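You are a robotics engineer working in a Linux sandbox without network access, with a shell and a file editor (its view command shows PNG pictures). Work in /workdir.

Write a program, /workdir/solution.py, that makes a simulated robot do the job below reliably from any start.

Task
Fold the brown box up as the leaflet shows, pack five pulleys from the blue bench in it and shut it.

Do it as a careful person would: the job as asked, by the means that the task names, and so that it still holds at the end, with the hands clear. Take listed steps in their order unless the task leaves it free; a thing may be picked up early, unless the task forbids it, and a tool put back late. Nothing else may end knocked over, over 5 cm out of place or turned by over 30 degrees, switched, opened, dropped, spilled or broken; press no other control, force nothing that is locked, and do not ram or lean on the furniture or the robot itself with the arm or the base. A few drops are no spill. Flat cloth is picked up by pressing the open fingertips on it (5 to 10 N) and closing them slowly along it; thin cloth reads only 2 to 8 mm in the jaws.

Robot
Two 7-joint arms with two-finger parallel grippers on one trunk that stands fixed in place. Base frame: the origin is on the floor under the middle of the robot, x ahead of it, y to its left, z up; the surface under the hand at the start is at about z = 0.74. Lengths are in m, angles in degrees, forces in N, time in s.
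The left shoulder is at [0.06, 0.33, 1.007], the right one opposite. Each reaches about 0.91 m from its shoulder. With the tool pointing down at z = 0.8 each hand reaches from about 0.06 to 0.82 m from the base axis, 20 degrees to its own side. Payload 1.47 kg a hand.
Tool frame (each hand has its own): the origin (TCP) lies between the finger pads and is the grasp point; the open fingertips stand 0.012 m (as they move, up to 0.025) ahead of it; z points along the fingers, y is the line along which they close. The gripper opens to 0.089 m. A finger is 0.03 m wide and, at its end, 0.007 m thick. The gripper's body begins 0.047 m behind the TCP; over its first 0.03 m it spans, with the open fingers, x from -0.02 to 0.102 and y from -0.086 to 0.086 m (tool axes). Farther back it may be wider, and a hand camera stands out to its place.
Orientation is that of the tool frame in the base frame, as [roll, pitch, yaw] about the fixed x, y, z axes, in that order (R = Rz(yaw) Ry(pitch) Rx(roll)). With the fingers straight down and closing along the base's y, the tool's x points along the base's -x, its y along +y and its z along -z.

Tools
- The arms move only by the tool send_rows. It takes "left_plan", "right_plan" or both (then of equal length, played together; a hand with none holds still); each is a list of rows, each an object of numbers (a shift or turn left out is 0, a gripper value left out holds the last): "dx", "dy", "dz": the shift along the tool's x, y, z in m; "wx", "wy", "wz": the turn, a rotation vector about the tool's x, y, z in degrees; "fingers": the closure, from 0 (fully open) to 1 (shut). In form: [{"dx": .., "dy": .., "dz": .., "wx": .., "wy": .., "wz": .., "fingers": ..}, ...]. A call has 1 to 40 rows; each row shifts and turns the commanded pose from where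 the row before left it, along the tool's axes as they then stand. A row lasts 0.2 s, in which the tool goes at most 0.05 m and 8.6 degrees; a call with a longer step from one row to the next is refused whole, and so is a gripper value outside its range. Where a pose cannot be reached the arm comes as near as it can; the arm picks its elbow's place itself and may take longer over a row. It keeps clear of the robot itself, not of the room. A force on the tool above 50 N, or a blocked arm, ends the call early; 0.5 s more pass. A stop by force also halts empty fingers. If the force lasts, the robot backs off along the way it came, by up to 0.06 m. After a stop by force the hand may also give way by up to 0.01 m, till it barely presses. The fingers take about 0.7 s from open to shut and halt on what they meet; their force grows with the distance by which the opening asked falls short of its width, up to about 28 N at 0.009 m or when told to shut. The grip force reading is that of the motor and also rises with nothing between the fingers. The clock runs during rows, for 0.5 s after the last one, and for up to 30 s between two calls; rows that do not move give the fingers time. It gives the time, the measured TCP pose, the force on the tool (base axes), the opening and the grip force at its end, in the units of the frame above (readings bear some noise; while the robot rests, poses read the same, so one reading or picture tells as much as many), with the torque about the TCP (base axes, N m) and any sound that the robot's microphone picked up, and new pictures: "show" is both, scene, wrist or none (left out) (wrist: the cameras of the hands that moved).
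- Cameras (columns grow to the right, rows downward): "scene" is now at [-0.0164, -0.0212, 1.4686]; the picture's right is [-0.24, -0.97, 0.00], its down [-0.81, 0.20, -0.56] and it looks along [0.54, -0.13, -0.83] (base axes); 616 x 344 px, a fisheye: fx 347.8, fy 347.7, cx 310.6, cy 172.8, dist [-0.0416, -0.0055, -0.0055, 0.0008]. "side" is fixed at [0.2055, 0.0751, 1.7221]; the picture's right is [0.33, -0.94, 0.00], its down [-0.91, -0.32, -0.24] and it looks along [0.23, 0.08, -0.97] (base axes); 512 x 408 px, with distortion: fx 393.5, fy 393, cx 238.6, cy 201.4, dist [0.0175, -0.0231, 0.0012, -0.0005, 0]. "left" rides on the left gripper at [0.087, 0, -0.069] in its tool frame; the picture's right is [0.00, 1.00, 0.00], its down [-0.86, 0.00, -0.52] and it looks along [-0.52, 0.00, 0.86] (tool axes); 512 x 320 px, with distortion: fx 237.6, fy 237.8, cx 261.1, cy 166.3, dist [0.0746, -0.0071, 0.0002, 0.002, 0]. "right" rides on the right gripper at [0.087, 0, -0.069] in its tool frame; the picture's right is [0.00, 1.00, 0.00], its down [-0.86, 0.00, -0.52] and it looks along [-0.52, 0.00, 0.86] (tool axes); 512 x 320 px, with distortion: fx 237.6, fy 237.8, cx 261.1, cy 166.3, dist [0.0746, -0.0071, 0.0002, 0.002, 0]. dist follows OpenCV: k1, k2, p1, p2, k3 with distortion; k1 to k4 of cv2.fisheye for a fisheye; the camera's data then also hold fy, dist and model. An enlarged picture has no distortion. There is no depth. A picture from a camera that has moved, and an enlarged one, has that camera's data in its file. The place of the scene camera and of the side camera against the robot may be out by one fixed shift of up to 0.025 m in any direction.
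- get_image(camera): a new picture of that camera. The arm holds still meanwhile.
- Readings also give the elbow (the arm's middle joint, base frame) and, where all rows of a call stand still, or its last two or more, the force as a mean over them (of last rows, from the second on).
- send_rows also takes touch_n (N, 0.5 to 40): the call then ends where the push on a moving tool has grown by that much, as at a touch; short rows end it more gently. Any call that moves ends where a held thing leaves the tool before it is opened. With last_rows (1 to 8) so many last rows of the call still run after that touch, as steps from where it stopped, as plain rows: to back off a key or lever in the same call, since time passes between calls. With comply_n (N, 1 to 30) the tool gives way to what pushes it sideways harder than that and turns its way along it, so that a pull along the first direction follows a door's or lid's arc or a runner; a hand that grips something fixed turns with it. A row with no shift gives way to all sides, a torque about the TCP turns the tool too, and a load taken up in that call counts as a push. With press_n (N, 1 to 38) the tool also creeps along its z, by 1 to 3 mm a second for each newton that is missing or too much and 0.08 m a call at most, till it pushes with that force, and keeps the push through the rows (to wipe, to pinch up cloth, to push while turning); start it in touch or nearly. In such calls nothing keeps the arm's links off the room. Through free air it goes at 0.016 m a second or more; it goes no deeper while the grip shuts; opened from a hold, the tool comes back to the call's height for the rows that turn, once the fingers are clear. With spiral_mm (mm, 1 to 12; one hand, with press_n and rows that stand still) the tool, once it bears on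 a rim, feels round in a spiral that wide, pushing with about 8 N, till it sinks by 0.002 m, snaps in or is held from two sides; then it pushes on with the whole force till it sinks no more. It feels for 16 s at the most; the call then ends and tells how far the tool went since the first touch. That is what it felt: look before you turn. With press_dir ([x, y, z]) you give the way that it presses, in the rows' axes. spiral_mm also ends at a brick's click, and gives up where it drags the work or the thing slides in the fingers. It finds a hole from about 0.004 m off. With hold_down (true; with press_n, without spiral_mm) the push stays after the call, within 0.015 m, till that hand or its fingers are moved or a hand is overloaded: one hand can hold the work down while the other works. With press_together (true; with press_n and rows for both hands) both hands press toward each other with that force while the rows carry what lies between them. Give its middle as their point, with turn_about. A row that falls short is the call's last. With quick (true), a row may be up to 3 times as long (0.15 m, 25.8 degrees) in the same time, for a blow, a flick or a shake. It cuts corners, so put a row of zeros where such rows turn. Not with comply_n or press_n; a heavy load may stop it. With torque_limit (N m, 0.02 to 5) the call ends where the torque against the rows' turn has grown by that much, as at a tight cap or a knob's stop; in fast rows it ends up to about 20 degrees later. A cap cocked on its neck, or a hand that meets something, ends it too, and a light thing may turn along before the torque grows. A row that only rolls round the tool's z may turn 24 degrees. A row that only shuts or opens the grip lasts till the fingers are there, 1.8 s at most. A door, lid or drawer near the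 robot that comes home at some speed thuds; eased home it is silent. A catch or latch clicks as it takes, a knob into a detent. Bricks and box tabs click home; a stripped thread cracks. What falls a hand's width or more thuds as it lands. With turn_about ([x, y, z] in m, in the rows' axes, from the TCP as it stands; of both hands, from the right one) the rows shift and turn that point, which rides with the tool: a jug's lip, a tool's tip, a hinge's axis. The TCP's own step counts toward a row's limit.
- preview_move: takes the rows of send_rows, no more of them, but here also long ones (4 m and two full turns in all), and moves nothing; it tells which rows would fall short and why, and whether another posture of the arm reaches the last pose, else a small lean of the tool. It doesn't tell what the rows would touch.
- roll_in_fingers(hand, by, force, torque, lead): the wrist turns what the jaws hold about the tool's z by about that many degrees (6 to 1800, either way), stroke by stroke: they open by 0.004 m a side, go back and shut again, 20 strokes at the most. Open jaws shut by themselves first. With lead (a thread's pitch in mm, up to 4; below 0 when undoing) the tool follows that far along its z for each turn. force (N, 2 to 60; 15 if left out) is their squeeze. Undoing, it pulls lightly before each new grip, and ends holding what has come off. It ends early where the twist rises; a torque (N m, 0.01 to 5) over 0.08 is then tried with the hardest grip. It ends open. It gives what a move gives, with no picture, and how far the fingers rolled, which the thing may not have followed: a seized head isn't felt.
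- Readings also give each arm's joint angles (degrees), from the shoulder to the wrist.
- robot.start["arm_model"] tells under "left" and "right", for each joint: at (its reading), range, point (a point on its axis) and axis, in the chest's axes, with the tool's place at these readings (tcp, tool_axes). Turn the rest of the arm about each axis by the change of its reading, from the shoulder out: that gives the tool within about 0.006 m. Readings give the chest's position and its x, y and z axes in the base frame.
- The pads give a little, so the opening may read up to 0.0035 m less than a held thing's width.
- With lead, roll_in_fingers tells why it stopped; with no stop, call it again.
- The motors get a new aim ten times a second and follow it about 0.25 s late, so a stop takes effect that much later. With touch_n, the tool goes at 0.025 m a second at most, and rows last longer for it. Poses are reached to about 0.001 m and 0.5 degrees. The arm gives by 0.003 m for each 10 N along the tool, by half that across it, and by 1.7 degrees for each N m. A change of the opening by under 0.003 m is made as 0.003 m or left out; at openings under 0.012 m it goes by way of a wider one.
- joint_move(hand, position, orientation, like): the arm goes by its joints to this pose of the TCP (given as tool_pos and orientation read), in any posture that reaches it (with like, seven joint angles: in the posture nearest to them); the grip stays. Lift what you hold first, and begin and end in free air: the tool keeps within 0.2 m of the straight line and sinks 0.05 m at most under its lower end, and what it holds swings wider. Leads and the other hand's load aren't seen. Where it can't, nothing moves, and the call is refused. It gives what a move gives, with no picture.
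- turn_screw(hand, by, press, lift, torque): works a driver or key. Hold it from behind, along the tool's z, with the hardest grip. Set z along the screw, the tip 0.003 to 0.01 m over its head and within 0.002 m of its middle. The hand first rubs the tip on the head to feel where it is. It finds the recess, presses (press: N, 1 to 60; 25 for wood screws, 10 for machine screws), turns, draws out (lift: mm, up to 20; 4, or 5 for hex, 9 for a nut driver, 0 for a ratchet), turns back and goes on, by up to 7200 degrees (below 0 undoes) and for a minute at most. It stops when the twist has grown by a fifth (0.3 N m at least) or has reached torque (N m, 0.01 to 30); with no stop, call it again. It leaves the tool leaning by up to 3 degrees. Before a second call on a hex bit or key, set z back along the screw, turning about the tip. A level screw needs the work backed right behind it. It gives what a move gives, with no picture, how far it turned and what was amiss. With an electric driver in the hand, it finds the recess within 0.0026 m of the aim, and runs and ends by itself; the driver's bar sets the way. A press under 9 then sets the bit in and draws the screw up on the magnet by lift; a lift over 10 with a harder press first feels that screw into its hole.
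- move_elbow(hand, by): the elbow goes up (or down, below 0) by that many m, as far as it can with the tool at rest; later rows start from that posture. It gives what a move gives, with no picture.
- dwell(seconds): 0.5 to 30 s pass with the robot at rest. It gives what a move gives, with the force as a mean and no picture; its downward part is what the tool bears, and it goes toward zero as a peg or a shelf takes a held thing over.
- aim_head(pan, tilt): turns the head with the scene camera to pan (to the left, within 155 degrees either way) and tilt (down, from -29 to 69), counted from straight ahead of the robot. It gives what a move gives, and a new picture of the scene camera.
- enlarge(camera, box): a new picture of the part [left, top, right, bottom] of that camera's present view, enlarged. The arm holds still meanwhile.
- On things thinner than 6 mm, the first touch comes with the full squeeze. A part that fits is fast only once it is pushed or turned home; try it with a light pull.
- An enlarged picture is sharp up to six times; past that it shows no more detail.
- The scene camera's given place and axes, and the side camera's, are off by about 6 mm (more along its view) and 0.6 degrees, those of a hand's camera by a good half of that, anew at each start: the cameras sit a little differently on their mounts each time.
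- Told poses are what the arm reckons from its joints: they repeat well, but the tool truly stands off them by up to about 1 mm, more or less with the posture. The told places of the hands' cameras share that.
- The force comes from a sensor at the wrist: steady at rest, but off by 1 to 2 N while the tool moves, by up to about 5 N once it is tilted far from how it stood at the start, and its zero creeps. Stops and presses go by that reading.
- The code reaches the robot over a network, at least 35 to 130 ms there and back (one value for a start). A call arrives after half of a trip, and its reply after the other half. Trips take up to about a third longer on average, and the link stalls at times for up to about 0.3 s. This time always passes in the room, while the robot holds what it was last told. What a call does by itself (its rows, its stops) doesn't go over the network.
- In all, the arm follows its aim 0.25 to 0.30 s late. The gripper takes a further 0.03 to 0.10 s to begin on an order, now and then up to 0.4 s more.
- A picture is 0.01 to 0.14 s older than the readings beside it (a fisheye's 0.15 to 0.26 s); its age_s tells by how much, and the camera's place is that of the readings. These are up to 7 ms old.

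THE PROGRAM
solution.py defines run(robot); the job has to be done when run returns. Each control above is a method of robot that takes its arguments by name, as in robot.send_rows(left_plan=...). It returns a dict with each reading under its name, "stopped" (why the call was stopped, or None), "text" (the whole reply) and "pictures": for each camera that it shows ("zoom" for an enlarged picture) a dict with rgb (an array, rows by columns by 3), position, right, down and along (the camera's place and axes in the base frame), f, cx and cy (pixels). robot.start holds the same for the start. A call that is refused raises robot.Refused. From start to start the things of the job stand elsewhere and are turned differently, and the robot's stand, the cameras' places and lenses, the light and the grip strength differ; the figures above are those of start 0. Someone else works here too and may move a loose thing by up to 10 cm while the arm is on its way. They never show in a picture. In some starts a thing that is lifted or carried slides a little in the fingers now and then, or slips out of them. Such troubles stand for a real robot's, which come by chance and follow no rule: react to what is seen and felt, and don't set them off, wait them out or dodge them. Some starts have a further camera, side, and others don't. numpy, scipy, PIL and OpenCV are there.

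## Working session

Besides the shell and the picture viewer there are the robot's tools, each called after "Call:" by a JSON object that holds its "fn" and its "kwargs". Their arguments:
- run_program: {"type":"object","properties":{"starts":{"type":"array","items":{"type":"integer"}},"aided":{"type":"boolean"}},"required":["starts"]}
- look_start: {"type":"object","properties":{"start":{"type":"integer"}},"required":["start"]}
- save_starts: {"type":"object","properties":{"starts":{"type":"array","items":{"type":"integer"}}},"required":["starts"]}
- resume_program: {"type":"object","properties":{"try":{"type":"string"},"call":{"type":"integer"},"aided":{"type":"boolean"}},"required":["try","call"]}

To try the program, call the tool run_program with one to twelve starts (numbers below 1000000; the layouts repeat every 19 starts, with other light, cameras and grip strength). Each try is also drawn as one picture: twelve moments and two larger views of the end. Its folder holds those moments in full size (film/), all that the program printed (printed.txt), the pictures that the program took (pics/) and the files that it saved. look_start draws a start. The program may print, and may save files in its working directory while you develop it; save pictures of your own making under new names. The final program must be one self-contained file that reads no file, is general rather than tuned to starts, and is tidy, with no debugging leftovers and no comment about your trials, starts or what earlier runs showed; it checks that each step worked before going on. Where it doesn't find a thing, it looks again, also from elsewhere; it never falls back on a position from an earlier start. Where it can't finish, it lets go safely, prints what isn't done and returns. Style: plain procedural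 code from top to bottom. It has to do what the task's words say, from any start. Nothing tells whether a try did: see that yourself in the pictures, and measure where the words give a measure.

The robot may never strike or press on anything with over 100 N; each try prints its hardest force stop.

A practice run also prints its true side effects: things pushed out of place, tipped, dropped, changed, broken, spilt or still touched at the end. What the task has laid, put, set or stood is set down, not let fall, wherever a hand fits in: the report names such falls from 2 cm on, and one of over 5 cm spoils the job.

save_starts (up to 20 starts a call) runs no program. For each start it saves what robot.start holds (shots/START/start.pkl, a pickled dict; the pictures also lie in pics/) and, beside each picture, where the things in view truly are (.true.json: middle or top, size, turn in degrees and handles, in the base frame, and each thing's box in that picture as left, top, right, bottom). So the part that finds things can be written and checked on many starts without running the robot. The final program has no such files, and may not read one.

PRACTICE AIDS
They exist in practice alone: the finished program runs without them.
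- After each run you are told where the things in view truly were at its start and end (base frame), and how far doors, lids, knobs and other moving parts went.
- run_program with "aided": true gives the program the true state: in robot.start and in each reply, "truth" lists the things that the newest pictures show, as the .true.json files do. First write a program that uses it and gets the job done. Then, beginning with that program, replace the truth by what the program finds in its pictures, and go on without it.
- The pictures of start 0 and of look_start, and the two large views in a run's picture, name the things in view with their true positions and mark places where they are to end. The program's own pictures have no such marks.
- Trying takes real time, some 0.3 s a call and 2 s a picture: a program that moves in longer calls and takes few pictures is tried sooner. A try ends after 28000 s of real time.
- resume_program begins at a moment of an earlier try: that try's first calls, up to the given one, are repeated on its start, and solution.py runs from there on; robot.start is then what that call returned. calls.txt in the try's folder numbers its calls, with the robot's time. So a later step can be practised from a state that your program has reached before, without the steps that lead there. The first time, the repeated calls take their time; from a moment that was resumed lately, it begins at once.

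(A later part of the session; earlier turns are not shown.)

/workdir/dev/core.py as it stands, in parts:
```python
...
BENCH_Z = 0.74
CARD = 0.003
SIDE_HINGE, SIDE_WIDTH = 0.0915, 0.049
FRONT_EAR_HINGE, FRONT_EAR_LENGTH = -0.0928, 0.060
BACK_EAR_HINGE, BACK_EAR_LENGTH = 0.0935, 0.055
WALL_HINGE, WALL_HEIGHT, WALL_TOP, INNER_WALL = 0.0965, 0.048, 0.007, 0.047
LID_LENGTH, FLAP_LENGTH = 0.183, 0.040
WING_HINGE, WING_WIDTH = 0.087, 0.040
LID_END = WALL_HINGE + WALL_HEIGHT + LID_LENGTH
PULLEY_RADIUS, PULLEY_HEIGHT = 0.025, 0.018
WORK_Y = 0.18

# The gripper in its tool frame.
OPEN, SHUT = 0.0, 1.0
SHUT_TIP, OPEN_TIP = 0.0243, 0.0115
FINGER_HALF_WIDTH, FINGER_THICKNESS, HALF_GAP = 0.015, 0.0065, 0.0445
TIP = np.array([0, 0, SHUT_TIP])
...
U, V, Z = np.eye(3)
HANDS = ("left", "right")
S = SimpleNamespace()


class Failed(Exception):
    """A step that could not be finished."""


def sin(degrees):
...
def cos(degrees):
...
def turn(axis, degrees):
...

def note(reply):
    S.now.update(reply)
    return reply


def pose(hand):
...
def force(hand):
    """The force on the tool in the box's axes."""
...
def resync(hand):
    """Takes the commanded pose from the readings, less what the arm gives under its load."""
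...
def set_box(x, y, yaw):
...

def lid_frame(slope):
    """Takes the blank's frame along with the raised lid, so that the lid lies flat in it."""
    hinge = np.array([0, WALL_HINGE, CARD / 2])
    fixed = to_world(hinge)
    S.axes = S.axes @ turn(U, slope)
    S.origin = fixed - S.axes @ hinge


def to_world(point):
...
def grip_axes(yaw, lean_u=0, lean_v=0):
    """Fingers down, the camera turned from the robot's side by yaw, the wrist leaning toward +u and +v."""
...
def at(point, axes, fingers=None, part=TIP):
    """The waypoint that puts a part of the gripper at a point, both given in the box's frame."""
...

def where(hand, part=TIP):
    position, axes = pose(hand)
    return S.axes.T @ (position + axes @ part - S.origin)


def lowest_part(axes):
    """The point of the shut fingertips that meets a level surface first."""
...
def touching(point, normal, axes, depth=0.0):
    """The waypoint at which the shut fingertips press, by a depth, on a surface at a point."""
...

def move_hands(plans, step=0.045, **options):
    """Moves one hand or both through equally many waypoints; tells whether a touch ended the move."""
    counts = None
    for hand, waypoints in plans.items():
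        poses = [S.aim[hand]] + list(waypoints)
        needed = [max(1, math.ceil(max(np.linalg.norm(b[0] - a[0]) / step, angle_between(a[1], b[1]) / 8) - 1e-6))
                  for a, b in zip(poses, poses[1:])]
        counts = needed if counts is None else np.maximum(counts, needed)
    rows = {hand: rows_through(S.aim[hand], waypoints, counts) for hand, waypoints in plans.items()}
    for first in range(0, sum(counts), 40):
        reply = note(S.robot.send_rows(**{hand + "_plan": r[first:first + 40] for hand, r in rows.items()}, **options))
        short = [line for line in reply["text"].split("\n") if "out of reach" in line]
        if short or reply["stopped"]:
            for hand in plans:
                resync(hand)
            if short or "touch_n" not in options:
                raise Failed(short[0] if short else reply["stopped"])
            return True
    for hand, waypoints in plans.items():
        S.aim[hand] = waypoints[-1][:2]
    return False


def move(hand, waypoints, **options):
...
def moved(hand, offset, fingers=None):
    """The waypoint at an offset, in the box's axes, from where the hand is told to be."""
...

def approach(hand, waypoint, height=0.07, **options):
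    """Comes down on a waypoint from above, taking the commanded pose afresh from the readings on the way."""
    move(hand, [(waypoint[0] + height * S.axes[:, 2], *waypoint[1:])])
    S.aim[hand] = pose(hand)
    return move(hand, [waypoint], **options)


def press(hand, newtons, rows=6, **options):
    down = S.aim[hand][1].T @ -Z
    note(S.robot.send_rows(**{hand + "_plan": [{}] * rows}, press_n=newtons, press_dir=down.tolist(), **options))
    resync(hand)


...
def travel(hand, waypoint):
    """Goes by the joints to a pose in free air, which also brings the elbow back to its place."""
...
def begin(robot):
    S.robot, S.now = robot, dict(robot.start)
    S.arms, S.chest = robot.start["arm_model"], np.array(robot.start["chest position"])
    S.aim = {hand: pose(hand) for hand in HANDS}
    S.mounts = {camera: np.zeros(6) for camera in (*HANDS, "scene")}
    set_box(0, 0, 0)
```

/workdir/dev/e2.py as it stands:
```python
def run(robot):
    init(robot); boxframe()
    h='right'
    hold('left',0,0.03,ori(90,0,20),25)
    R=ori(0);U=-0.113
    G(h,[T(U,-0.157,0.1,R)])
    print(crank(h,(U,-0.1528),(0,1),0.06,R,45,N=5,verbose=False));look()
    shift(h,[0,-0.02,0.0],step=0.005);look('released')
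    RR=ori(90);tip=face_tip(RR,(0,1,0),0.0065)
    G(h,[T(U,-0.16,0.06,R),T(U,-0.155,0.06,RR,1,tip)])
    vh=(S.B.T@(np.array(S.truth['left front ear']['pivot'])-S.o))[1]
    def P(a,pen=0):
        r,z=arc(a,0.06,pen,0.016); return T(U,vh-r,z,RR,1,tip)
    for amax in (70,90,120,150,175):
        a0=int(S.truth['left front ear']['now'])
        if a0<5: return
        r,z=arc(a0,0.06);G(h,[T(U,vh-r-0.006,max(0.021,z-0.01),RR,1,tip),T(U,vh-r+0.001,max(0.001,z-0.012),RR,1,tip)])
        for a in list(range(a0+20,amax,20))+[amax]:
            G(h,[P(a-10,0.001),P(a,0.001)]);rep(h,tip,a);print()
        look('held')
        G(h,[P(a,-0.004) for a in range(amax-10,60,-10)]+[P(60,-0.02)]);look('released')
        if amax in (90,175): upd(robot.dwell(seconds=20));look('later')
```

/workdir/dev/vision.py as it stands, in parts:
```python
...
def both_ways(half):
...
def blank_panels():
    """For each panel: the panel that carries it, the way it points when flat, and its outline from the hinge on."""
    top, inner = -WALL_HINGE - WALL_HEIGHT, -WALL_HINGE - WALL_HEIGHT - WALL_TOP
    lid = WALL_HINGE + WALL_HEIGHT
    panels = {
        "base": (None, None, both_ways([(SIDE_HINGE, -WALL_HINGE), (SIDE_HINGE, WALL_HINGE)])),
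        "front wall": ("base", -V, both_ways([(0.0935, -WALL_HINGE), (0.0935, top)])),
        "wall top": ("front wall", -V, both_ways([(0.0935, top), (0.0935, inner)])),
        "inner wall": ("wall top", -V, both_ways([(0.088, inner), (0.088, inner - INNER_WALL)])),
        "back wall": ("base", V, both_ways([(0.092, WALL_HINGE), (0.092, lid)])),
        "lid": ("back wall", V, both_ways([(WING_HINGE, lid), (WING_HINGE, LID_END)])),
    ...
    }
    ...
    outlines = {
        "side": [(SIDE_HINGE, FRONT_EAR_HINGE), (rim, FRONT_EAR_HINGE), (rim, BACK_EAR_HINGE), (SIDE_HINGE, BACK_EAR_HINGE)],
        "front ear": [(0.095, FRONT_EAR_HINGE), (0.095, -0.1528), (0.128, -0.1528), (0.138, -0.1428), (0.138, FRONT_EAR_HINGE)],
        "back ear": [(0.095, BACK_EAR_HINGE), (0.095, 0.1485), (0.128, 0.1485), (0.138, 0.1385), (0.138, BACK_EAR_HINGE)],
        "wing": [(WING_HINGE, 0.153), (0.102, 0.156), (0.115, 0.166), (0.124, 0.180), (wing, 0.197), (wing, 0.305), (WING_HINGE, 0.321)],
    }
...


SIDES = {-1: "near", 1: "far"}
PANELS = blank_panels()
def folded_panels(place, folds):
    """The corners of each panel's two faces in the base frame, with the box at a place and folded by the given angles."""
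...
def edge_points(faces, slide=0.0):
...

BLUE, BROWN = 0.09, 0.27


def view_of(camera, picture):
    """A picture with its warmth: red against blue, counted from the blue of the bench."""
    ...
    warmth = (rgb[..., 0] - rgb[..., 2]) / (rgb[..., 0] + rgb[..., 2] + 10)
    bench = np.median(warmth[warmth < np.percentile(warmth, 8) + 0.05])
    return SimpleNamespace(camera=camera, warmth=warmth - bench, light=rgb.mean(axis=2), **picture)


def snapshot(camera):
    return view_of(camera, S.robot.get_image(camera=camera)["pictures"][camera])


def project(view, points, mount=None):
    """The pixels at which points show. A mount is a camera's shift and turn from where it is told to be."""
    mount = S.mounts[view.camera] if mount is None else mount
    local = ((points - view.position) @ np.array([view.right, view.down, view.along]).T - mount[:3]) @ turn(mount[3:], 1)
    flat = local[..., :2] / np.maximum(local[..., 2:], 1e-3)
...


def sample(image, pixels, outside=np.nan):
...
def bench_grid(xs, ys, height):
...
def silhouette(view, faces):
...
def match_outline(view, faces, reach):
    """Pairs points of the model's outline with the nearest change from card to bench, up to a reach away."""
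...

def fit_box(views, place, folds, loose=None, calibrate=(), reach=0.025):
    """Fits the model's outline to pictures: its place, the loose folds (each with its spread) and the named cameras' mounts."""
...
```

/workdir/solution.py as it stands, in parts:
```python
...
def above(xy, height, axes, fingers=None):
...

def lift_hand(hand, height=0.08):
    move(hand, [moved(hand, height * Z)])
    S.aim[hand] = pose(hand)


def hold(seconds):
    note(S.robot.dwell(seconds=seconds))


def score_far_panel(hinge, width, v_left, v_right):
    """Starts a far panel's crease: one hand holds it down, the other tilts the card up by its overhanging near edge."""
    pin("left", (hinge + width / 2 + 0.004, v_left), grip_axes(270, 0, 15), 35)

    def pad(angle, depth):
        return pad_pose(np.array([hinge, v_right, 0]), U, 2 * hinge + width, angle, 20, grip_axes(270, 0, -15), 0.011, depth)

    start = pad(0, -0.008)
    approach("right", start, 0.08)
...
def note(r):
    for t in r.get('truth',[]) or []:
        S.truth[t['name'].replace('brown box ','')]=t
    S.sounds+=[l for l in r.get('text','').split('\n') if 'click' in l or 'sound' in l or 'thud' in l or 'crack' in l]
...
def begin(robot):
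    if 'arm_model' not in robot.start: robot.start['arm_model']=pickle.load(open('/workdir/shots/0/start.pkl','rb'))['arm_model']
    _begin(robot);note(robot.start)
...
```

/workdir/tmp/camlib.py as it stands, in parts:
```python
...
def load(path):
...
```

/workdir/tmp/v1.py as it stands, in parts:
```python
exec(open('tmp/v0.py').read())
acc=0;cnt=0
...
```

```bash
cd /workdir; python - <<'E'
import re
c=open('dev/core.py').read()
c=c.replace('''class Failed(Exception):
    """A step that could not be finished."""
''','''class Failed(Exception):
    """A step that could not be finished."""
''')
c=c.replace('''def note(reply):
    S.now.update(reply)
    return reply
''','''def note(reply):
    S.now.update(reply)
    S.clicks += reply["text"].count("click")
    return reply
''')
c=c.replace('''def lid_frame(slope):''','''def box_place():
    return np.array([*S.origin[:2], S.yaw])


def lid_frame(slope):''')
c=c.replace('''def where(hand''','''def above(spot, height, axes, fingers=None):
    """The waypoint that puts the grasp point over a spot of the bench, both given in the base frame."""
    return np.array([spot[0], spot[1], BENCH_Z + height]), axes, fingers


def closure(gap):
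    return 1 - gap / (2 * HALF_GAP)


def where(hand''')
c=c.replace('''def press(hand''','''def lift_hand(hand, height=0.08):
    move(hand, [moved(hand, height * Z)])
    S.aim[hand] = pose(hand)


def swing(hand, pivot, axis, angle, **options):
    """Carries the hand round an axis through a pivot, both given in the box's frame."""
    (position, axes), pivot = S.aim[hand], to_world(pivot)
    turns = [turn(S.axes @ axis, a) for a in np.linspace(0, angle, math.ceil(abs(angle) / 6) + 1)[1:]]
    move(hand, [(pivot + rotation @ (position - pivot), rotation @ axes, None) for rotation in turns], step=0.03, **options)


def hold(seconds):
    note(S.robot.dwell(seconds=seconds))


def press(hand''')
c=c.replace('''    S.mounts = {camera: np.zeros(6) for camera in (*HANDS, "scene")}
''','''    S.mounts = {camera: np.zeros(6) for camera in CAMERAS}
    S.bench_warmth, S.folds, S.clicks = {}, {}, 0
''')
c=c.replace('''HANDS = ("left", "right")
''','''HANDS = ("left", "right")
CAMERAS = ("scene", *HANDS)
''')
c=c.replace('''PULLEY_RADIUS, PULLEY_HEIGHT = 0.025, 0.018
WORK_Y = 0.18
''','''PULLEY_COUNT, PULLEY_RADIUS, PULLEY_HEIGHT = 5, 0.025, 0.018

# Where the work is done: the blank's overhang at the bench's edge, and the box's y before and after the front wall.
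OVERHANG, BLANK_Y, BOX_Y = 0.015, 0.18, 0.11
''')
open('dev/core.py','w').write(c)

v=open('dev/vision.py').read()
v=v.replace('''"wall top": ("front wall", -V, both_ways([(0.0935, top), (0.0935, inner)])),
        "inner wall": ("wall top", -V, both_ways([(0.088, inner), (0.088, inner - INNER_WALL)])),''','''"wall top": ("front wall", -V, both_ways([(0.090, top), (0.090, inner)])),
        "inner wall": ("wall top", -V, both_ways([(0.0895, inner), (0.087, inner - INNER_WALL)])),''')
v=v.replace("(0.128, -0.1528), (0.138, -0.1428)","(0.128, -0.1528), (0.138, -0.1328)").replace("(0.128, 0.1485), (0.138, 0.1385)","(0.128, 0.1485), (0.138, 0.1285)")
v=v.replace("(0.115, 0.166), (0.124, 0.180)","(0.113, 0.168), (0.122, 0.183)")
v=v.replace('''BLUE, BROWN = 0.09, 0.27
''','''BLUE, BROWN = 0.09, 0.27
MOUNT_SPREAD = {"scene": [0.015] * 3 + [0.6] * 3, "left": [0.004] * 3 + [0.35] * 3, "right": [0.004] * 3 + [0.35] * 3}
''')
v=v.replace('''    bench = np.median(warmth[warmth < np.percentile(warmth, 8) + 0.05])
''','''    bench = S.bench_warmth.setdefault(camera, np.median(warmth[warmth < np.percentile(warmth, 8) + 0.05]))
''')
i=v.index('def fit_box')
v=v[:i]+'''def fit_box(views, loose, calibrate=(), reach=0.025):
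    """Fits the model's outline to pictures: its place, the loose folds and the mounts of the named cameras."""
    guess = np.r_[box_place(), [S.folds.get(name, 0) for name in loose], np.zeros(6 * len(calibrate))]
    spread = np.r_[0.03, 0.03, 6, np.full(len(loose), 5), [value for camera in calibrate for value in MOUNT_SPREAD[camera]]]

    def adopt(change):
        values = guess + change * spread
        set_box(*values[:3])
        S.folds.update(zip(loose, values[3:]))
        S.mounts.update(zip(calibrate, values[3 + len(loose):].reshape(-1, 6)))
        return folded_panels(box_place(), S.folds)

    def errors(change, matches):
        points = edge_points(adopt(change))
        return np.concatenate([change] + [np.sum(project(view, points[face, index]) * normal, axis=1) - seen
                                          for view, (face, index, normal, seen) in zip(views, matches)])

    change = np.r_[np.zeros(3 + len(loose)), [value for camera in calibrate for value in S.mounts[camera] / MOUNT_SPREAD[camera]]]
    for span in np.geomspace(reach, 0.003, 5):
        faces = adopt(change)
        matches = [match_outline(view, faces, span) for view in views]
        change = least_squares(errors, change, args=(matches,), loss="soft_l1", max_nfev=8, ftol=1e-4).x
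    return int(np.sum(np.abs(errors(change, matches)[len(change):]) < 1.5))


def search_box(view):
    """Finds the box anywhere on the bench, to a centimetre or two; tells how well it fits there (0 to 1)."""
    cell = 0.005
    xs, ys = np.arange(-0.2, 1.3, cell), np.arange(-0.9, 1.2, cell)
    warmth = sample(view.warmth, project(view, bench_grid(xs, ys, CARD)))
    brown, blue = np.float32(warmth > BROWN), np.float32(warmth < BLUE)
    middle, best = S.origin[:2], 0
    for yaw in range(-75, 76, 3):
        shape = np.zeros((191, 191), np.uint8)
        for corners in folded_panels((*middle, yaw), S.folds):
            rays = corners[0] - view.position
            shadow = view.position[:2] + rays[:, :2] * (BENCH_Z - view.position[2]) / rays[:, 2:] - middle
            cv2.fillConvexPoly(shape, np.round(shadow[:, ::-1] / cell + 95).astype(np.int32), 1)
        rim = cv2.dilate(shape, np.ones((9, 9))) - shape
        score = cv2.filter2D(brown, -1, np.float32(shape / shape.sum())) * cv2.filter2D(blue, -1, np.float32(rim / rim.sum()))
        row, column = np.unravel_index(np.argmax(score), score.shape)
        if score[row, column] > best:
            best = score[row, column]
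            set_box(xs[row], ys[column], yaw)
    return best


def bare_share(view):
    """The share of the model's silhouette in which the bench shows instead of card."""
    card = cv2.erode(silhouette(view, folded_panels(box_place(), S.folds)), np.ones((3, 3)))
    return np.sum(card * (view.warmth < BLUE / 2)) / max(card.sum(), 1)


def scan_fold(views, name):
    """The angle of a fold at which the model covers the most card and the least bench."""
    def cost(angle):
        faces = folded_panels(box_place(), {**S.folds, name: angle})
        return abs(angle - S.folds[name]) + sum(np.sum(silhouette(view, faces) * sign) for view, sign in zip(views, signs))

    signs = [np.float32(view.warmth < BLUE) - np.float32(view.warmth > BROWN) for view in views]
    return min(S.folds[name] + np.arange(-round(S.folds[name] / 10) - 1, 3) * 10, key=cost)


def disc(radius, cell, hole=0.0):
    steps = np.arange(-round(radius / cell), round(radius / cell) + 1) * cell
    distance = np.hypot(steps[:, None], steps)
    shape = np.float32((distance <= radius) & (distance >= hole))
    return shape / shape.sum()


def find_pulleys(views):
    """The middles of the pulleys: grey discs of their size with a dark bore. Earlier views count first."""
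    cell, fine = 0.002, 0.0005
    xs, ys, steps = np.arange(0.1, 0.9, cell), np.arange(-0.6, 0.6, cell), np.arange(-48, 49) * fine
    found = []
    for view in views:
        warmth = sample(view.warmth, project(view, bench_grid(xs, ys, PULLEY_HEIGHT / 2)))
        grey, clear = np.float32((warmth > 0.06) & (warmth < BROWN)), np.float32((warmth <= 0.06) | (warmth >= BROWN))
        score = cv2.filter2D(grey, -1, disc(0.022, cell)) * cv2.filter2D(clear, -1, disc(0.040, cell, 0.034))
        while score.max() > 0.7:
            row, column = np.unravel_index(np.argmax(score), score.shape)
            fit = score[row, column]
            cv2.circle(score, (int(column), int(row)), round(0.04 / cell), 0, -1)
            light = sample(view.light, project(view, bench_grid(xs[row] + steps, ys[column] + steps, PULLEY_HEIGHT)))
            bore = cv2.filter2D(light, -1, disc(0.004, fine)) / cv2.filter2D(light, -1, disc(0.012, fine, 0.008))
            bore = np.nan_to_num(bore, nan=1)[24:-24, 24:-24]
            middle = np.array([xs[row], ys[column]]) + steps[24:-24][list(np.unravel_index(np.argmin(bore), bore.shape))]
            if bore.min() < (0.7 if fit > 0.85 else 0.4) and all(np.linalg.norm(middle - other) > 0.04 for other in found):
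                found.append(middle)
    return found


def find_bench_edge(views):
    """The x of the bench's front edge, seen from above."""
    xs, ys = np.arange(0.12, 0.6, 0.001), np.arange(-0.15, 0.55, 0.005)
    fronts = []
    for view in views:
        warmth = sample(view.warmth, project(view, bench_grid(xs, ys, 0)))
        blue = cv2.erode(np.uint8(warmth < BLUE), np.ones((15, 1)), anchor=(0, 0))
        first = np.argmax(blue, axis=0)
        fronts += [xs[row] for column, row in enumerate(first) if row > 3 and np.isfinite(warmth[row - 4, column])]
    fronts = np.array(fronts)
    support = np.sum(np.abs(fronts[:, None] - fronts) < 0.004, axis=1)
    if len(fronts) == 0 or support.max() < 15:
        raise Failed("the bench's edge is not in view")
    return float(np.mean(fronts[np.abs(fronts - fronts[np.argmax(support)]) < 0.004]))


def watch():
    """Takes both hands up to where their cameras overlook the work, and gives the views of all cameras."""
    x = min(S.origin[0] + 0.08, 0.56)
    ys = {"left": S.origin[1] + 0.22, "right": min(S.origin[1] - 0.2, 0)}
    move_hands({hand: [above(S.aim[hand][0], max(S.aim[hand][0][2] - BENCH_Z, 0.16), S.aim[hand][1]),
                       above((x, ys[hand]), 0.28, grip_axes(180, -15), SHUT)] for hand in HANDS})
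    S.aim = {hand: pose(hand) for hand in HANDS}
    return [snapshot(camera) for camera in CAMERAS]


def locate(expected):
    """Measures the box's place and the folds that are expected at some angles; gives the views."""
    views = watch()
    S.folds.update(expected)
    if bare_share(views[0]) > 0.1:
        search_box(views[0])
    fit_box(views, list(expected))
    scanned = {name: scan_fold(views, name) for name in expected}
    if any(abs(angle - S.folds[name]) > 1 for name, angle in scanned.items()):
        S.folds.update(scanned)
        fit_box(views, list(expected))
    return views
'''
v=v.replace('''def project(view, points, mount=None):
    """The pixels at which points show. A mount is a camera's shift and turn from where it is told to be."""
    mount = S.mounts[view.camera] if mount is None else mount
''','''def project(view, points):
    """The pixels at which points show. A mount is a camera's shift and turn from where it is told to be."""
    mount = S.mounts[view.camera]
''')
open('dev/vision.py','w').write(v)
E
cat > dev/steps.py <<'E'

# ---------------------------------------------------------------- ways of handling

def pin(hand, point, axes, newtons, height=CARD):
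    """Presses the card down on the bench with the shut fingertips, and keeps pressing."""
    goal = at([*point, height + 0.003], axes, SHUT, lowest_part(axes))
    move(hand, [(goal[0] + 0.07 * Z, *goal[1:])])
    S.aim[hand] = pose(hand)
    check_box_in_place()
    move(hand, [goal])
    press(hand, newtons)
    move(hand, [moved(hand, force(hand) * [0.0007, 0.0007, 0])])
    press(hand, newtons, rows=2, hold_down=True)


def check_box_in_place():
    if bare_share(snapshot("scene")) > 0.04:
        raise Failed("the box has moved")


def pinch(hand, point, axes, gap):
    """Slides the fingers over a panel's edge and shuts them on it."""
    move(hand, [at(point - 0.065 * axes[:, 2], axes, closure(gap))])
    S.aim[hand] = pose(hand)
    if move(hand, [at(point, axes)], touch_n=6):
        raise Failed("the fingers met the card's edge")
    move(hand, [at(point, axes, SHUT)])
    if S.now[hand + "_finger_gap"] < 0.001:
        raise Failed("the fingers missed the card")


def let_go(hand, gap=0.04):
    position, axes = S.aim[hand]
    move(hand, [(position, axes, closure(gap))])
    move(hand, [(position - 0.07 * axes[:, 2], axes, None)])


def on_panel(hinge, angle, lever, axes, depth, flat=-V):
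    """The waypoint for pushing onward a panel that stands at an angle from the way it points when flat."""
    return touching(hinge + lever * (Z * sin(angle) + flat * cos(angle)), flat * sin(angle) - Z * cos(angle), axes, depth - CARD / 2)


def back_off():
    """Lets go of the card and draws both hands back along their fingers."""
    for hand in HANDS:
        resync(hand)
        position, axes = S.aim[hand]
        if 0.001 < S.now[hand + "_finger_gap"] < 0.02:
            move(hand, [(position, axes, closure(0.03))])
        move(hand, [(position - 0.05 * axes[:, 2], axes, None)], step=0.015)
        S.aim[hand] = pose(hand)


def pulley_grip(pulley, others):
    """The way to hold a pulley that keeps the fingers farthest from the others."""
    def room(yaw):
        closing = grip_axes(yaw)[:2, 1]
        return min([np.linalg.norm(pulley + side * 0.04 * closing - other) for other in others for side in (-1, 1)] + [0.06])
    return grip_axes(max((180, 200, 160, 220, 140, 240, 260), key=room))


def pick_pulley(pulley, others):
    """Looks at a pulley again from close by, and grips it."""
    axes = pulley_grip(pulley, others)
    move("right", [above(pulley, 0.11, axes, closure(0.075))])
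    S.aim["right"] = pose("right")
    near = [seen for seen in find_pulleys([snapshot("right")]) if np.linalg.norm(seen - pulley) < 0.02]
    if not near:
        raise Failed("the pulley has moved")
    move("right", [above(near[0], 0.055, axes)])
    if move("right", [above(near[0], 0.026, axes)], touch_n=6):
        raise Failed("the fingers met something on the way to the pulley")
    move("right", [above(near[0], 0.025, axes, SHUT)])
    if abs(S.now["right_finger_gap"] - 2 * PULLEY_RADIUS) > 0.006:
        move("right", [moved("right", [0, 0, 0], closure(0.075))])
        raise Failed("the fingers missed the pulley")


def put_pulley(spot, axes, height):
    """Carries the gripped pulley at a height to a spot and sets it down there."""
    start, start_axes = S.aim["right"]
    move("right", [above(start, height, start_axes), above(spot, height, axes), above(spot, 0.038, axes)])
    move("right", [above(spot, 0.018, axes)], touch_n=3)
    move("right", [moved("right", [0, 0, 0], closure(0.06))])
    lift_hand("right")


# ---------------------------------------------------------------- laying out the work

def find_blank():
    move_hands({hand: [above((min(S.aim[hand][0][0], 0.42), S.aim[hand][0][1]), 0.34, S.aim[hand][1], OPEN)] for hand in HANDS})
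    travel("right", above((0.35, -0.38), 0.31, grip_axes(180)))
    travel("left", above((0.30, 0.58), 0.31, grip_axes(270)))
    for pan, tilt in ((8, 57), (30, 50), (-15, 50)):
        note(S.robot.aim_head(pan=pan, tilt=tilt))
        scene = snapshot("scene")
        if search_box(scene) > 0.4:
            fit_box([scene], [], reach=0.04)
            views = watch()
            fit_box(views[1:], [], reach=0.05)
            fit_box(views, [], ["scene"], reach=0.05)
            S.edge = find_bench_edge(views[1:])
            return
    raise Failed("the blank is not in view")


def blank_goal():
    return np.array([S.edge + SIDE_HINGE + SIDE_WIDTH - OVERHANG, BLANK_Y, 0])


def clear_the_way():
    """Moves the pulleys that lie where the blank is to go."""
    path = np.concatenate([edge_points(folded_panels(place, {}))[0, :, :2] for place in np.linspace(box_place(), blank_goal(), 9)])

    def in_the_way(point, margin=0.0):
        return point[1] > BLANK_Y - 0.255 - margin or np.linalg.norm(path - point, axis=1).min() < 0.04 + margin

    views = watch()
    pulleys = find_pulleys(views[::-1])
    xs, ys = np.arange(S.edge, S.edge + 0.40, 0.005), np.arange(-0.36, 0, 0.005)
    bench = np.any([sample(view.warmth, project(view, bench_grid(xs, ys, 0))) < BLUE for view in views], axis=0)
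    room = 0.005 * cv2.distanceTransform(np.pad(np.uint8(bench), 1), cv2.DIST_L2, 5)[1:-1, 1:-1]
    spots = [spot for spot in bench_grid(xs, ys, 0)[room > 0.042, :2] if spot[0] < 0.62 and not in_the_way(spot, 0.01)]
    for index in np.argsort([-pulley[1] for pulley in pulleys]):
        pulley, others = pulleys[index], pulleys[:index] + pulleys[index + 1:]
        if in_the_way(pulley):
            if not spots:
                raise Failed("no free spot for a pulley")
            spot = max(spots, key=lambda s: min([0.085] + [np.linalg.norm(s - o) for o in others]) - 0.01 * np.linalg.norm(s - pulley))
            pick_pulley(pulley, others)
            put_pulley(spot, pulley_grip(spot, others), 0.055)
            pulleys[index] = spot


def drag_blank():
    """Slides the blank under both hands' fingertips until it lies square, its near side over the bench's edge."""
    points = {"left": np.array([0, 0.2, CARD]), "right": np.array([0, -0.125, CARD])}
    axes = {"left": grip_axes(270), "right": grip_axes(180, -15, -15)}
    start, way = box_place(), blank_goal() - box_place()
    beyond = 1 + 0.1 + 0.002 / max(np.linalg.norm(way[:2]), 0.004)

    def plans(stages):
        result = {hand: [] for hand in HANDS}
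        for share, height in stages:
            set_box(*(start + way * [share, share, min(share, 1)]))
            for hand in HANDS:
                result[hand].append((to_world(points[hand] + height * Z) - axes[hand] @ lowest_part(axes[hand]), axes[hand], SHUT))
        return result

    move_hands(plans([(0, 0.1), (0, 0.05)]))
    S.aim = {hand: pose(hand) for hand in HANDS}
    check_box_in_place()
    move_hands(plans([(0, 0.003)]))
    move_hands(plans([(0, -0.004)]), step=0.002)
    move_hands(plans([(share, -0.004) for share in np.linspace(0, beyond, 9)[1:]]), step=0.012)
    move_hands(plans([(beyond, 0.1)]))
    set_box(*(start + way))


def calibrate_cameras():
    """Finds how the cameras sit on their mounts from views of the flat blank with the hands turned two ways."""
    move_hands({"left": [at([0.03, 0.30, 0.16], grip_axes(270), OPEN)], "right": [at([0.03, -0.04, 0.16], grip_axes(270), OPEN)]})
    hold(0.5)
    turned = [snapshot(hand) for hand in HANDS]
    views = locate({})
    fit_box(views + turned, [], CAMERAS, reach=0.012)
    S.edge = find_bench_edge(views[1:])


# ---------------------------------------------------------------- the sides and their ears

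def pad_pose(hinge, inward, length, angle, lean, axes, depth):
    """The waypoint at which the open gripper's outer pad bears on a panel that stands at an angle about its hinge."""
    axes = turn(np.cross(inward, Z), lean) @ axes
    outward = -inward * cos(angle) + Z * sin(angle)
    normal = inward * sin(angle) + Z * cos(angle)
    edge = hinge + length * outward + CARD / 2 * (Z - normal)
    slope = min(lean, 90 - angle)
    point = edge + 0.011 * (inward * sin(slope) - Z * cos(slope)) + depth * (inward * cos(slope) + Z * sin(slope))
    return at(point, axes, OPEN, np.array([lowest_part(axes)[0], -HALF_GAP * np.sign((axes.T @ inward)[1]), OPEN_TIP]))


def score_far_side():
    """Starts the far side's crease: one hand holds it down, the other tilts the blank up by its overhanging edge."""
    def pad(angle, depth):
        return pad_pose(np.array([SIDE_HINGE, -0.06, 0]), U, 2 * SIDE_HINGE + SIDE_WIDTH, angle, 20, grip_axes(270, 0, -15), depth)

    pin("left", (SIDE_HINGE + SIDE_WIDTH / 2 + 0.004, 0.07), grip_axes(270, 0, 15), 35)
    approach("right", pad(0, -0.008), 0.08)
    move("right", [pad(0, 0.0035)], step=0.006)
    move("right", [pad(a, 0.0035) for a in (2, 5, 10, 16, 22, 28, 34, 40, 46, 52)], step=0.025)
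    hold(2)
    move("right", [pad(a, 0.0) for a in range(45, 0, -5)] + [pad(0, -0.008)], step=0.025)
    move("left", [moved("left", 0.06 * Z)], step=0.02)


def fold_side(side):
    """Folds a side right over with the open gripper's pad and holds it there, so that it stands when it springs back."""
    if side < 0:
        pin("left", (0, 0.07), grip_axes(270, 0, 20), 35)
        hand, v, axes = "right", -0.05, grip_axes(270, 0, -20)
    else:
        pin("right", (0, -0.07), grip_axes(270, 0, -20), 35)
        hand, v, axes = "left", 0.06, grip_axes(270, 0, 15)

    def pad(angle, depth):
        return pad_pose(np.array([side * SIDE_HINGE, v, 0]), -side * U, SIDE_WIDTH, angle, np.interp(angle, [60, 100], [20, 0]), axes, depth)

    start = max(S.folds.get(SIDES[side] + " side", 0), 0)
    first = pad(start, 0)
    approach(hand, (first[0] + 0.011 * side * S.axes @ U, *first[1:]))
    move(hand, [pad(start, 0.003)], step=0.006)
    move(hand, [pad(a, np.interp(a, [90, 140], [0.003, 0])) for a in np.linspace(start, 161, 16)[1:]], step=0.012)
    hold(6)
    move(hand, [pad(a, -0.002) for a in np.linspace(151, 80, 5)], step=0.02)
    lift_hand(hand, 0.05)


def fold_ear(hand, side, hinge_v, axes):
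    """Swings an ear far round with the shut fingers and holds it there."""
    along, inward = np.sign(hinge_v) * V, -side * U
    hinge = np.array([side * SIDE_HINGE, hinge_v, 0.007])

    def finger(angle, slack=0.0):
        normal = inward * cos(angle) - along * sin(angle)
        behind = 0.0105 * abs(cos(angle)) + 0.0165 * abs(sin(angle)) + slack
        point = hinge + 0.035 * (along * cos(angle) + inward * sin(angle)) - behind * normal
        return at(point + (axes @ (TIP - lowest_part(axes)))[2] * Z, axes, SHUT)

    approach(hand, finger(0, 0.036))
    move(hand, [finger(a) for a in np.linspace(0, 158, 12)], step=0.018)
    hold(3)
    last = finger(80, 0.006)
    move(hand, [finger(115, 0.002), last, (last[0] + 0.07 * Z, *last[1:])])


def stand_side(hand, side, v, axes):
    """Pushes a side upright again from outside."""
    def finger(u):
        return at([side * u, v, 0.036], axes, SHUT)

    approach(hand, finger(SIDE_HINGE + 0.04), 0.05)
    move(hand, [finger(SIDE_HINGE + 0.007)], step=0.012)
    move(hand, [finger(SIDE_HINGE + 0.02), moved(hand, [side * 0.013, 0, 0.05])])


def fold_back_ears():
    pin("right", (0, -0.07), grip_axes(270, 0, -20), 35)
    for side in (1, -1):
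        fold_ear("left", side, BACK_EAR_HINGE, grip_axes(270, 10 * (side < 0), 15))


def fold_front_ears():
    pin("left", (0, 0.135), grip_axes(270, 0, 20), 30)
    for side in (1, -1):
        fold_ear("right", side, FRONT_EAR_HINGE, grip_axes(270, 0, -15))
        stand_side("right", side, -0.05, grip_axes(270, 0, -15))


# ---------------------------------------------------------------- the front and back walls

FRONT_HINGE, BACK_HINGE = np.array([0, -WALL_HINGE, CARD / 2]), np.array([0, WALL_HINGE, CARD / 2])
LID_HINGE = BACK_HINGE + WALL_HEIGHT * Z


def tilt_box(hand, grip, axes, hinge, angle):
    """Starts a wall's crease: pinches a side and tilts the box by it, while the other hand holds the wall down."""
    other, away = HANDS[hand == "left"], np.sign(hinge[1])
    pinch(hand, grip, axes, 0.045)
    swing(hand, hinge, -away * U, angle)
    hold(5)
    swing(hand, hinge, away * U, 20)
    move(other, [moved(other, [0, away * 0.01, 0.03]), moved(other, [0, away * 0.06, 0.20])], step=0.02)
    swing(hand, hinge, away * U, angle - 32)
    swing(hand, hinge, away * U, 12, touch_n=6)
    let_go(hand)


def score_front_wall():
    pin("right", (0, -0.138), grip_axes(180, 0, -25), 35)
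    tilt_box("left", np.array([SIDE_HINGE, 0.06, 0.025]), grip_axes(270, 0, 20), FRONT_HINGE, 42)


def roll_front_wall():
    """The right hand raises the wall and bends it over; the left rolls the inner wall down until its tabs click home."""
    outside, inside = grip_axes(180, 0, -40), grip_axes(180, 0, 40)
    foot = FRONT_HINGE + 0.025 * U
    top = foot + WALL_HEIGHT * Z
    knee = top + WALL_TOP * V - 0.05 * U
    back = np.array([knee[0], -WALL_HINGE - CARD / 2, 0.025])
    pin("left", (0.025, 0.05), grip_axes(180, 0, 25), 30)
    approach("right", at(foot + [0, -0.125, 0.010], outside, SHUT))
    move("right", [at(foot + [0, -0.100, 0.010], outside)] + [on_panel(foot, a, 0.088, outside, 0.002) for a in np.linspace(18, 88, 9)], step=0.012)
    move("right", [on_panel(top, a, np.interp(a, [100, 150, 180], [0.041, 0.039, 0.030]), outside, np.interp(a, [100, 180], [0.002, 0]))
                   for a in range(100, 181, 10)], step=0.004)
    move("left", [moved("left", 0.08 * Z)])
    approach("left", on_panel(knee, 180, 0.035, inside, -0.01), 0.03)
    move("left", [on_panel(knee, a, 0.035, inside, 0.003) for a in (180, 190, 200)], step=0.004)
    move("right", [moved("right", [0, -0.01, 0.01]), touching(back + 0.035 * Z + 0.05 * U, -V, outside, -0.025), touching(back, -V, outside, -0.02)], step=0.02)
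    move("right", [touching(back, -V, outside, 0.001)], step=0.005)
    move("left", [on_panel(knee, a, 0.035, inside, 0.003) for a in np.linspace(208, 260, 8)], step=0.004)
    clicks = S.clicks
    for _ in range(10):
        move_hands({"left": [moved("left", [0, -0.0025, 0.0009])], "right": [moved("right", [0, 0.002, -0.0009])]}, step=0.002)
        if (where("left") - where("right"))[1] < 0.021 or force("left")[1] > 34:
            break
    for _ in range(8):
        if S.clicks >= clicks + 2:
            break
        move_hands({"left": [moved("left", -0.0018 * Z)], "right": [moved("right", 0.0008 * Z)]}, step=0.001)
    move_hands({"left": [moved("left", [0, 0.045, 0.012])], "right": [moved("right", -0.04 * V)]}, step=0.005)


def seat_tabs():
    pin("right", (0, -0.0915), grip_axes(180), 33, 0.053)


def slide_box():
    """Slides the box toward the right hand, which has to reach the lid."""
    pin("right", (0, 0.015), grip_axes(270, 0, -15), 10)
    position, axes = S.aim["right"]
    move("right", [(position + [0, 1.2 * (BOX_Y - S.origin[1]), 0], axes, None)], step=0.012)
    set_box(S.origin[0], BOX_Y, S.yaw)


def score_back_wall():
    pin("left", (0, 0.136), grip_axes(180, 0, 35), 35)
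    tilt_box("right", np.array([-SIDE_HINGE, -0.03, 0.028]), grip_axes(270, 0, -38), BACK_HINGE, 58)


# ---------------------------------------------------------------- the lid

def raise_lid():
    """Stands the back wall up by the lid's flap, then starts the creases of the wings and the flap by twisting them."""
    place, along = box_place(), grip_axes(180, 0, 90)
    flap_hinge = np.array([0, LID_END, CARD / 2])
    pin("right", (0, -0.02), grip_axes(180, 0, -20), 30)
    slope = S.folds["back wall"] + 2
    lid_frame(slope)
    move("left", [at([0, 0.42, 0.10], grip_axes(180, 0, 75))])
    pinch("left", flap_hinge + 0.014 * V, along, 0.08)
    swing("left", BACK_HINGE, U, 92 - slope)
    hold(5)
    swing("left", BACK_HINGE, U, -62)
    let_go("left", 0.06)
    set_box(*place)
    lid_frame(30)
    for side in SIDES:
        hinge = np.array([side * WING_HINGE, 0.285, CARD / 2])
        pinch("left", hinge + side * 0.027 * U, along, 0.08)
        swing("left", hinge, -side * V, 95)
        hold(2)
        swing("left", hinge, side * V, 40)
        let_go("left", 0.02)
    pinch("left", flap_hinge + 0.014 * V, along, 0.08)
    swing("left", flap_hinge, U, 75)
    swing("left", BACK_HINGE, U, -28)
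    let_go("left", 0.03)
    set_box(*place)


def press_over(hinge, flat, peak):
    """Pushes a panel that already stands right over with the left hand's shut fingertips and holds it there."""
    axes = grip_axes(180, 0, 25)
    first, last = on_panel(hinge, 45, 0.03, axes, 0, flat), on_panel(hinge, 80, 0.03, axes, -0.003, flat)
    approach("left", (first[0] + 0.018 * S.axes @ flat, *first[1:]))
    move("left", [on_panel(hinge, a, 0.03, axes, 0.002, flat) for a in np.linspace(45, peak, 12)], step=0.01)
    hold(6)
    move("left", [on_panel(hinge, a, 0.03, axes, -0.001, flat) for a in (135, 110) if a < peak] + [last, (last[0] + 0.06 * Z, *last[1:])])


def crease_lid():
    """The wings are to stand square. The flap is to spring outward, since its rub on the front wall keeps the lid shut."""
    pin("right", (0, 0.185), grip_axes(270, 0, -30), 35)
    for side in (1, -1):
        press_over(np.array([side * WING_HINGE, 0.275, CARD / 2]), side * U, 160)
    press_over(np.array([0, LID_END + 0.002, CARD / 2]), V, 105)
    move("left", [moved("left", [0, 0.06, 0.08])])


PLACES = np.array([(0, 0.004), (0.048, 0.046), (-0.048, 0.046), (0.048, -0.038), (-0.048, -0.038)])


def sort_pulleys(views):
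    """The pulleys in the box, in the box's frame, and those outside it."""
    inside, outside = [], []
    for pulley in find_pulleys(views[::-1]):
        local = S.axes[:2, :2].T @ (pulley - S.origin[:2])
        if np.abs(local).max() < SIDE_HINGE:
            inside.append(local)
        else:
            outside.append(pulley)
    return inside, outside


def pack(views):
    inside, outside = sort_pulleys(views)
    move("left", [above((S.origin[0], S.origin[1] + 0.40), 0.28, grip_axes(180))])
    outside.sort(key=lambda pulley: pulley[1])
    while outside and len(inside) < PULLEY_COUNT:
        place = max(PLACES, key=lambda p: min([0.056] + [np.linalg.norm(p - other) for other in inside]))
        pick_pulley(outside.pop(), outside)
        put_pulley(to_world([*place, 0]), S.axes @ grip_axes(180), 0.09)
        inside.append(place)


def on_flap(lid, flap, axes, depth):
    return on_panel(LID_HINGE + LID_LENGTH * (Z * cos(lid) - V * sin(lid)), 90 + lid + flap, 0.02, axes, depth, V)


def shut_lid():
    """The left hand swings the lid over and then backs the back wall; the right tucks the flap in and presses the lid home."""
    outside, behind = grip_axes(180, 0, -35), grip_axes(180, 0, 45)
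    back = np.array([0, WALL_HINGE + CARD / 2, 0.035])
    move("right", [at([0, -0.17, 0.14], outside, SHUT)])
    approach("left", at(BACK_HINGE + [0, 0.255, 0.009], behind, SHUT))
    move("left", [at(BACK_HINGE + [0, 0.222, 0.009], behind)] + [on_panel(BACK_HINGE, a, 0.217, behind, 0, V) for a in np.linspace(8, 90, 14)], step=0.02)
    move("left", [on_panel(LID_HINGE, a, 0.158, behind, 0, V) for a in np.linspace(96, 152, 10)], step=0.015)
    approach("right", on_flap(62, 64, outside, 0), 0.04)
    move("left", [moved("left", [0, 0.02, 0.03]), touching(back + 0.07 * Z, V, behind, -0.03), touching(back, V, behind, -0.025)])
    move("left", [touching(back, V, behind, 0.001)], step=0.006)
    move("right", [on_flap(lid, flap, outside, depth) for lid, flap, depth in
                   ((63, 80, 0.002), (66, 100, 0.005), (72, 102, 0.005), (77, 102, 0.005), (80, 100, 0.005), (82, 98, 0.004))], step=0.004)
    hold(5)
    move("right", [moved("right", -0.015 * V)], step=0.004)
    move("right", [moved("right", 0.05 * Z), at([0, -0.072, 0.11], outside)])
    move("right", [at([0, -0.072, 0.052], outside)], touch_n=6)
    hold(4)
    move("right", [moved("right", 0.02 * Z)], step=0.004)
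    move("left", [moved("left", 0.02 * V)], step=0.004)
E
cat > dev/main.py <<'E'


# ---------------------------------------------------------------- the job

def attempt(step, *arguments, expected=(), loose=()):
    """Does a step, looks at the result, and tries again until each expected fold (name: angle, least angle) stands."""
    expected = dict(expected)
    for _ in range(3):
        try:
            step(*arguments)
            stopped = False
        except Failed as reason:
            print(f"{step.__name__}: {reason}")
            stopped = True
            back_off()
        views = locate({**{name: S.folds[name] for name in loose}, **{name: angle for name, (angle, _) in expected.items()}})
        if not stopped and all(S.folds[name] >= least for name, (_, least) in expected.items()):
            return views
    raise Failed(f"{step.__name__} did not work")


def lay_out():
    find_blank()
    attempt(clear_the_way)
    attempt(drag_blank)
    calibrate_cameras()
    for _ in range(3):
        if np.all(np.abs(blank_goal() - box_place()) < [0.005, 0.015, 4]):
            return
        attempt(drag_blank)
    raise Failed("the blank could not be laid at the bench's edge")


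SIDE_NAMES = ("near side", "far side")


def fold_sides():
    attempt(score_far_side, expected={"far side": (16, 8)})
    attempt(fold_side, -1, expected={"near side": (88, 70), "near front ear": (-20, -90), "near back ear": (-20, -90)}, loose=["far side"])
    attempt(fold_side, 1, expected={"far side": (86, 70), "far front ear": (-10, -90), "far back ear": (-10, -90)}, loose=["near side"])


def fold_ears():
    attempt(fold_back_ears, expected={"near back ear": (86, 55), "far back ear": (86, 55)}, loose=SIDE_NAMES)
    attempt(fold_front_ears, expected={"near front ear": (86, 55), "far front ear": (86, 55)}, loose=SIDE_NAMES)


def fold_front_wall():
    attempt(score_front_wall, expected={"front wall": (16, 7)}, loose=SIDE_NAMES)
    S.folds.update({"wall top": 90, "inner wall": 90, "near side": 90, "far side": 90, "near front ear": 90, "far front ear": 90})
    attempt(roll_front_wall, expected={"front wall": (90, 80)})
    S.folds["front wall"] = 90
    attempt(seat_tabs)


def fold_lid():
    attempt(slide_box)
    attempt(score_back_wall, expected={"back wall": (20, 10)})
    attempt(raise_lid, expected={"back wall": (8, -5), "near wing": (52, 30), "far wing": (52, 30), "flap": (39, 20)})
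    return attempt(crease_lid, expected={"back wall": (9, -5), "near wing": (93, 75), "far wing": (93, 75), "flap": (60, 45)})


def pack_and_shut():
    views = locate({})
    for _ in range(6):
        if len(sort_pulleys(views)[0]) >= PULLEY_COUNT:
            break
        try:
            pack(views)
        except Failed as reason:
            print(f"pack: {reason}")
        views = locate({})
    else:
        raise Failed("the pulleys are not all packed")
    S.folds.update({"flap": 88})
    attempt(shut_lid, expected={"back wall": (88, 78), "lid": (91, 84)})


def run(robot):
    begin(robot)
    lay_out()
    fold_sides()
    fold_ears()
    fold_front_wall()
    fold_lid()
    pack_and_shut()
E
cat > dev/dbg.py <<'E'

# ---- development only
import pickle, time, sys, os
np.set_printoptions(precision=4,suppress=True,linewidth=200)
S.truth={};S.fresh=set();S.pul=[];S.calls=0
TR=open('trace.txt','w')
NAMES={'left side':'near side','right side':'far side','left front ear':'near front ear','right front ear':'far front ear','left back ear':'near back ear','right back ear':'far back ear','left lid wing':'near wing','right lid wing':'far wing','lid flap':'flap'}
def short(k): return ''.join(w[0] for w in k.split())+{'lid':'id','flap':'l','far wing':'g','near wing':'g'}.get(k,'')
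def take(r):
    for t in r.get('truth',[]) or []:
        k=t['name'].replace('brown box ','');k=NAMES.get(k,k)
        if k=='pulley': S.pul.append(np.array(t['centre']))
        else: S.truth[k]=t;S.fresh.add(k)
def caller():
    f=sys._getframe(2);out=[]
    while f and len(out)<2:
        n=f.f_code.co_name
        if n not in('move','move_hands','note','_mh','approach','<listcomp>','wrapped'): out.append(f'{n}:{f.f_lineno}')
        f=f.f_back
    return '<'.join(out)
_note=note
def note(r):
    take(r);r=_note(r)
    heard=[l for l in r.get('text','').split('\n') if 'heard' in l]
    print(S.now['time_s'],caller(),*[f"{h[0]} {np.round(where(h)*1000,1)} F{np.round(force(h),1)} g{S.now[h+'_finger_gap']*1000:.0f}" for h in HANDS],*heard,r.get('stopped') or '',file=TR,flush=True)
    return r
def snapshot(camera):
    r=S.robot.get_image(camera=camera);take(r)
    return view_of(camera,r['pictures'][camera])
def report(tag):
    s=f"{tag} t{S.now['time_s']:.0f} box {box_place()[:2]*1000//1} {S.yaw:.1f}"
    if 'brown box' in S.fresh:
        b=S.truth['brown box'];s+=f" err {np.round((S.origin[:2]-b['centre'][:2])*1000,1)} {S.yaw-b['yaw']:.1f}"
    for k in PANELS:
        t=S.truth[k]['now'] if k in S.fresh and 'now' in S.truth[k] else None
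        e=S.folds.get(k,0)
        if k in S.show or (t is not None and abs(t-e)>6): s+=f" {short(k)}={e:.0f}"+(f"/{t:.0f}" if t is not None else '')
    print(s);print(s,file=TR,flush=True)
_locate=locate
def locate(expected):
    S.fresh=set();S.pul=[];c=time.process_time();v=_locate(expected);S.show=list(expected)
    f=sys._getframe(1);report((f.f_locals['step'].__name__ if 'step' in f.f_locals else f.f_code.co_name)+f' cpu{time.process_time()-c:.0f} bare{bare_share(v[0]):.3f}')
    pickle.dump((box_place(),S.folds,S.mounts,S.bench_warmth,getattr(S,'edge',0)),open(f"state_{S.now['time_s']:.0f}.pkl",'wb'))
    return v
_cal=calibrate_cameras
def calibrate_cameras():
    _cal();report(f'calibrated edge {S.edge:.4f}');print({k:np.round(v*[1000,1000,1000,1,1,1],1).tolist() for k,v in S.mounts.items()},file=TR)
_fb=find_blank
def find_blank():
    S.show=[];_fb();report(f'found edge {S.edge:.4f}')
_bs=bare_share
def bare_share(v):
    b=_bs(v);print('bare',round(b,4),file=TR);return b
_fp=find_pulleys
def find_pulleys(views):
    P=_fp(views)
    print('pulleys',len(P),[np.round(p,3).tolist() for p in P],[np.round(1000*min((p-t[:2] for t in S.pul),key=np.linalg.norm)).tolist() for p in P if S.pul],file=TR);return P
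def resume(robot,state):
    if 'arm_model' not in robot.start: robot.start['arm_model']=pickle.load(open('/workdir/shots/0/start.pkl','rb'))['arm_model']
    begin(robot);S.show=[]
    place,S.folds,S.mounts,S.bench_warmth,S.edge=pickle.load(open(state,'rb'));set_box(*place)
E
cat > b.sh <<'E'
cat dev/core.py dev/vision.py dev/steps.py dev/dbg.py dev/main.py $1 > solution.py; python -m py_compile solution.py
E
cat > dev/m1.py <<'E'

def run(robot):
    begin(robot)
    lay_out()
E
sed -i 's/    set_box(0, 0, 0)/    set_box(0.45, BLANK_Y, 0)/' dev/core.py
sh b.sh dev/m1.py; python -c "import pyflakes" ; cat > tmp/v0.py <<'E'
import pickle,json,glob,sys,time
exec(open('dev/core.py').read()+open('dev/vision.py').read())
np.set_printoptions(precision=4,suppress=True,linewidth=200)
def truth(n):
    return [t for f in glob.glob(f'shots/{n}/**/*.true.json',recursive=True) for t in (lambda j: j if isinstance(j,list) else j.get('things',j))(json.load(open(f)))]
def reset(): S.mounts={c:np.zeros(6) for c in ('left','right','scene','side')};S.bench_warmth={};S.folds={};set_box(.45,.18,0)
def views(n):
    reset(); return {c:view_of(c,p) for c,p in pickle.load(open(f'shots/{n}/start.pkl','rb'))['pictures'].items()}
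E
cat > tmp/v2.py <<'E'
exec(open('tmp/v0.py').read())
for n in (0,3,8,13):
    vs=views(n);t0=time.time();sc=search_box(vs['scene']);p0=box_place();fit_box([vs['scene']],[],reach=0.04);W=[vs['scene'],vs['left'],vs['right']]
    fit_box(W[1:],[],reach=0.05);k=fit_box(W,[],['scene'],reach=0.05)
    b=[t for t in truth(n) if t['name']=='brown box'][0]
    S.folds['far side']=16
    print(n,round(sc,2),p0,box_place(),b['centre'],b['yaw'],k,len(find_pulleys(W[::-1])),scan_fold(W,'far side'),bare_share(W[0]),round(time.time()-t0,1))
    try: print(find_bench_edge(W[1:]))
    except Exception as e: print(repr(e))
E
python tmp/v2.py
```

```text
0 0.69 [0.5   0.225 0.   ] [0.4824 0.2013 1.0175] [0.485, 0.201, 0.741] 1.0 377 5 6 0.00087542087 1.8
Failed("the bench's edge is not in view")
3 0.74 [  0.57    0.215 -15.   ] [  0.5568   0.2121 -14.6528] [0.555, 0.212, 0.741] -15.0 363 5 -4 0.00022704912 1.6
0.32322916666666685
8 0.63 [0.545 0.29  6.   ] [0.5414 0.2754 5.6763] [0.541, 0.276, 0.741] 6.0 386 5 -4 0.0018684313 1.6
0.3178117647058825
13 0.56 [  0.62   0.24 -15.  ] [  0.583    0.2229 -16.6885] [0.586, 0.23, 0.741] -17.0 454 5 -4 0.00040733197 1.6
0.36606976744186065Traceback (most recent call last):
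  File "<string>", line 1, in <module>
    import pyflakes
ModuleNotFoundError: No module named 'pyflakes'
```

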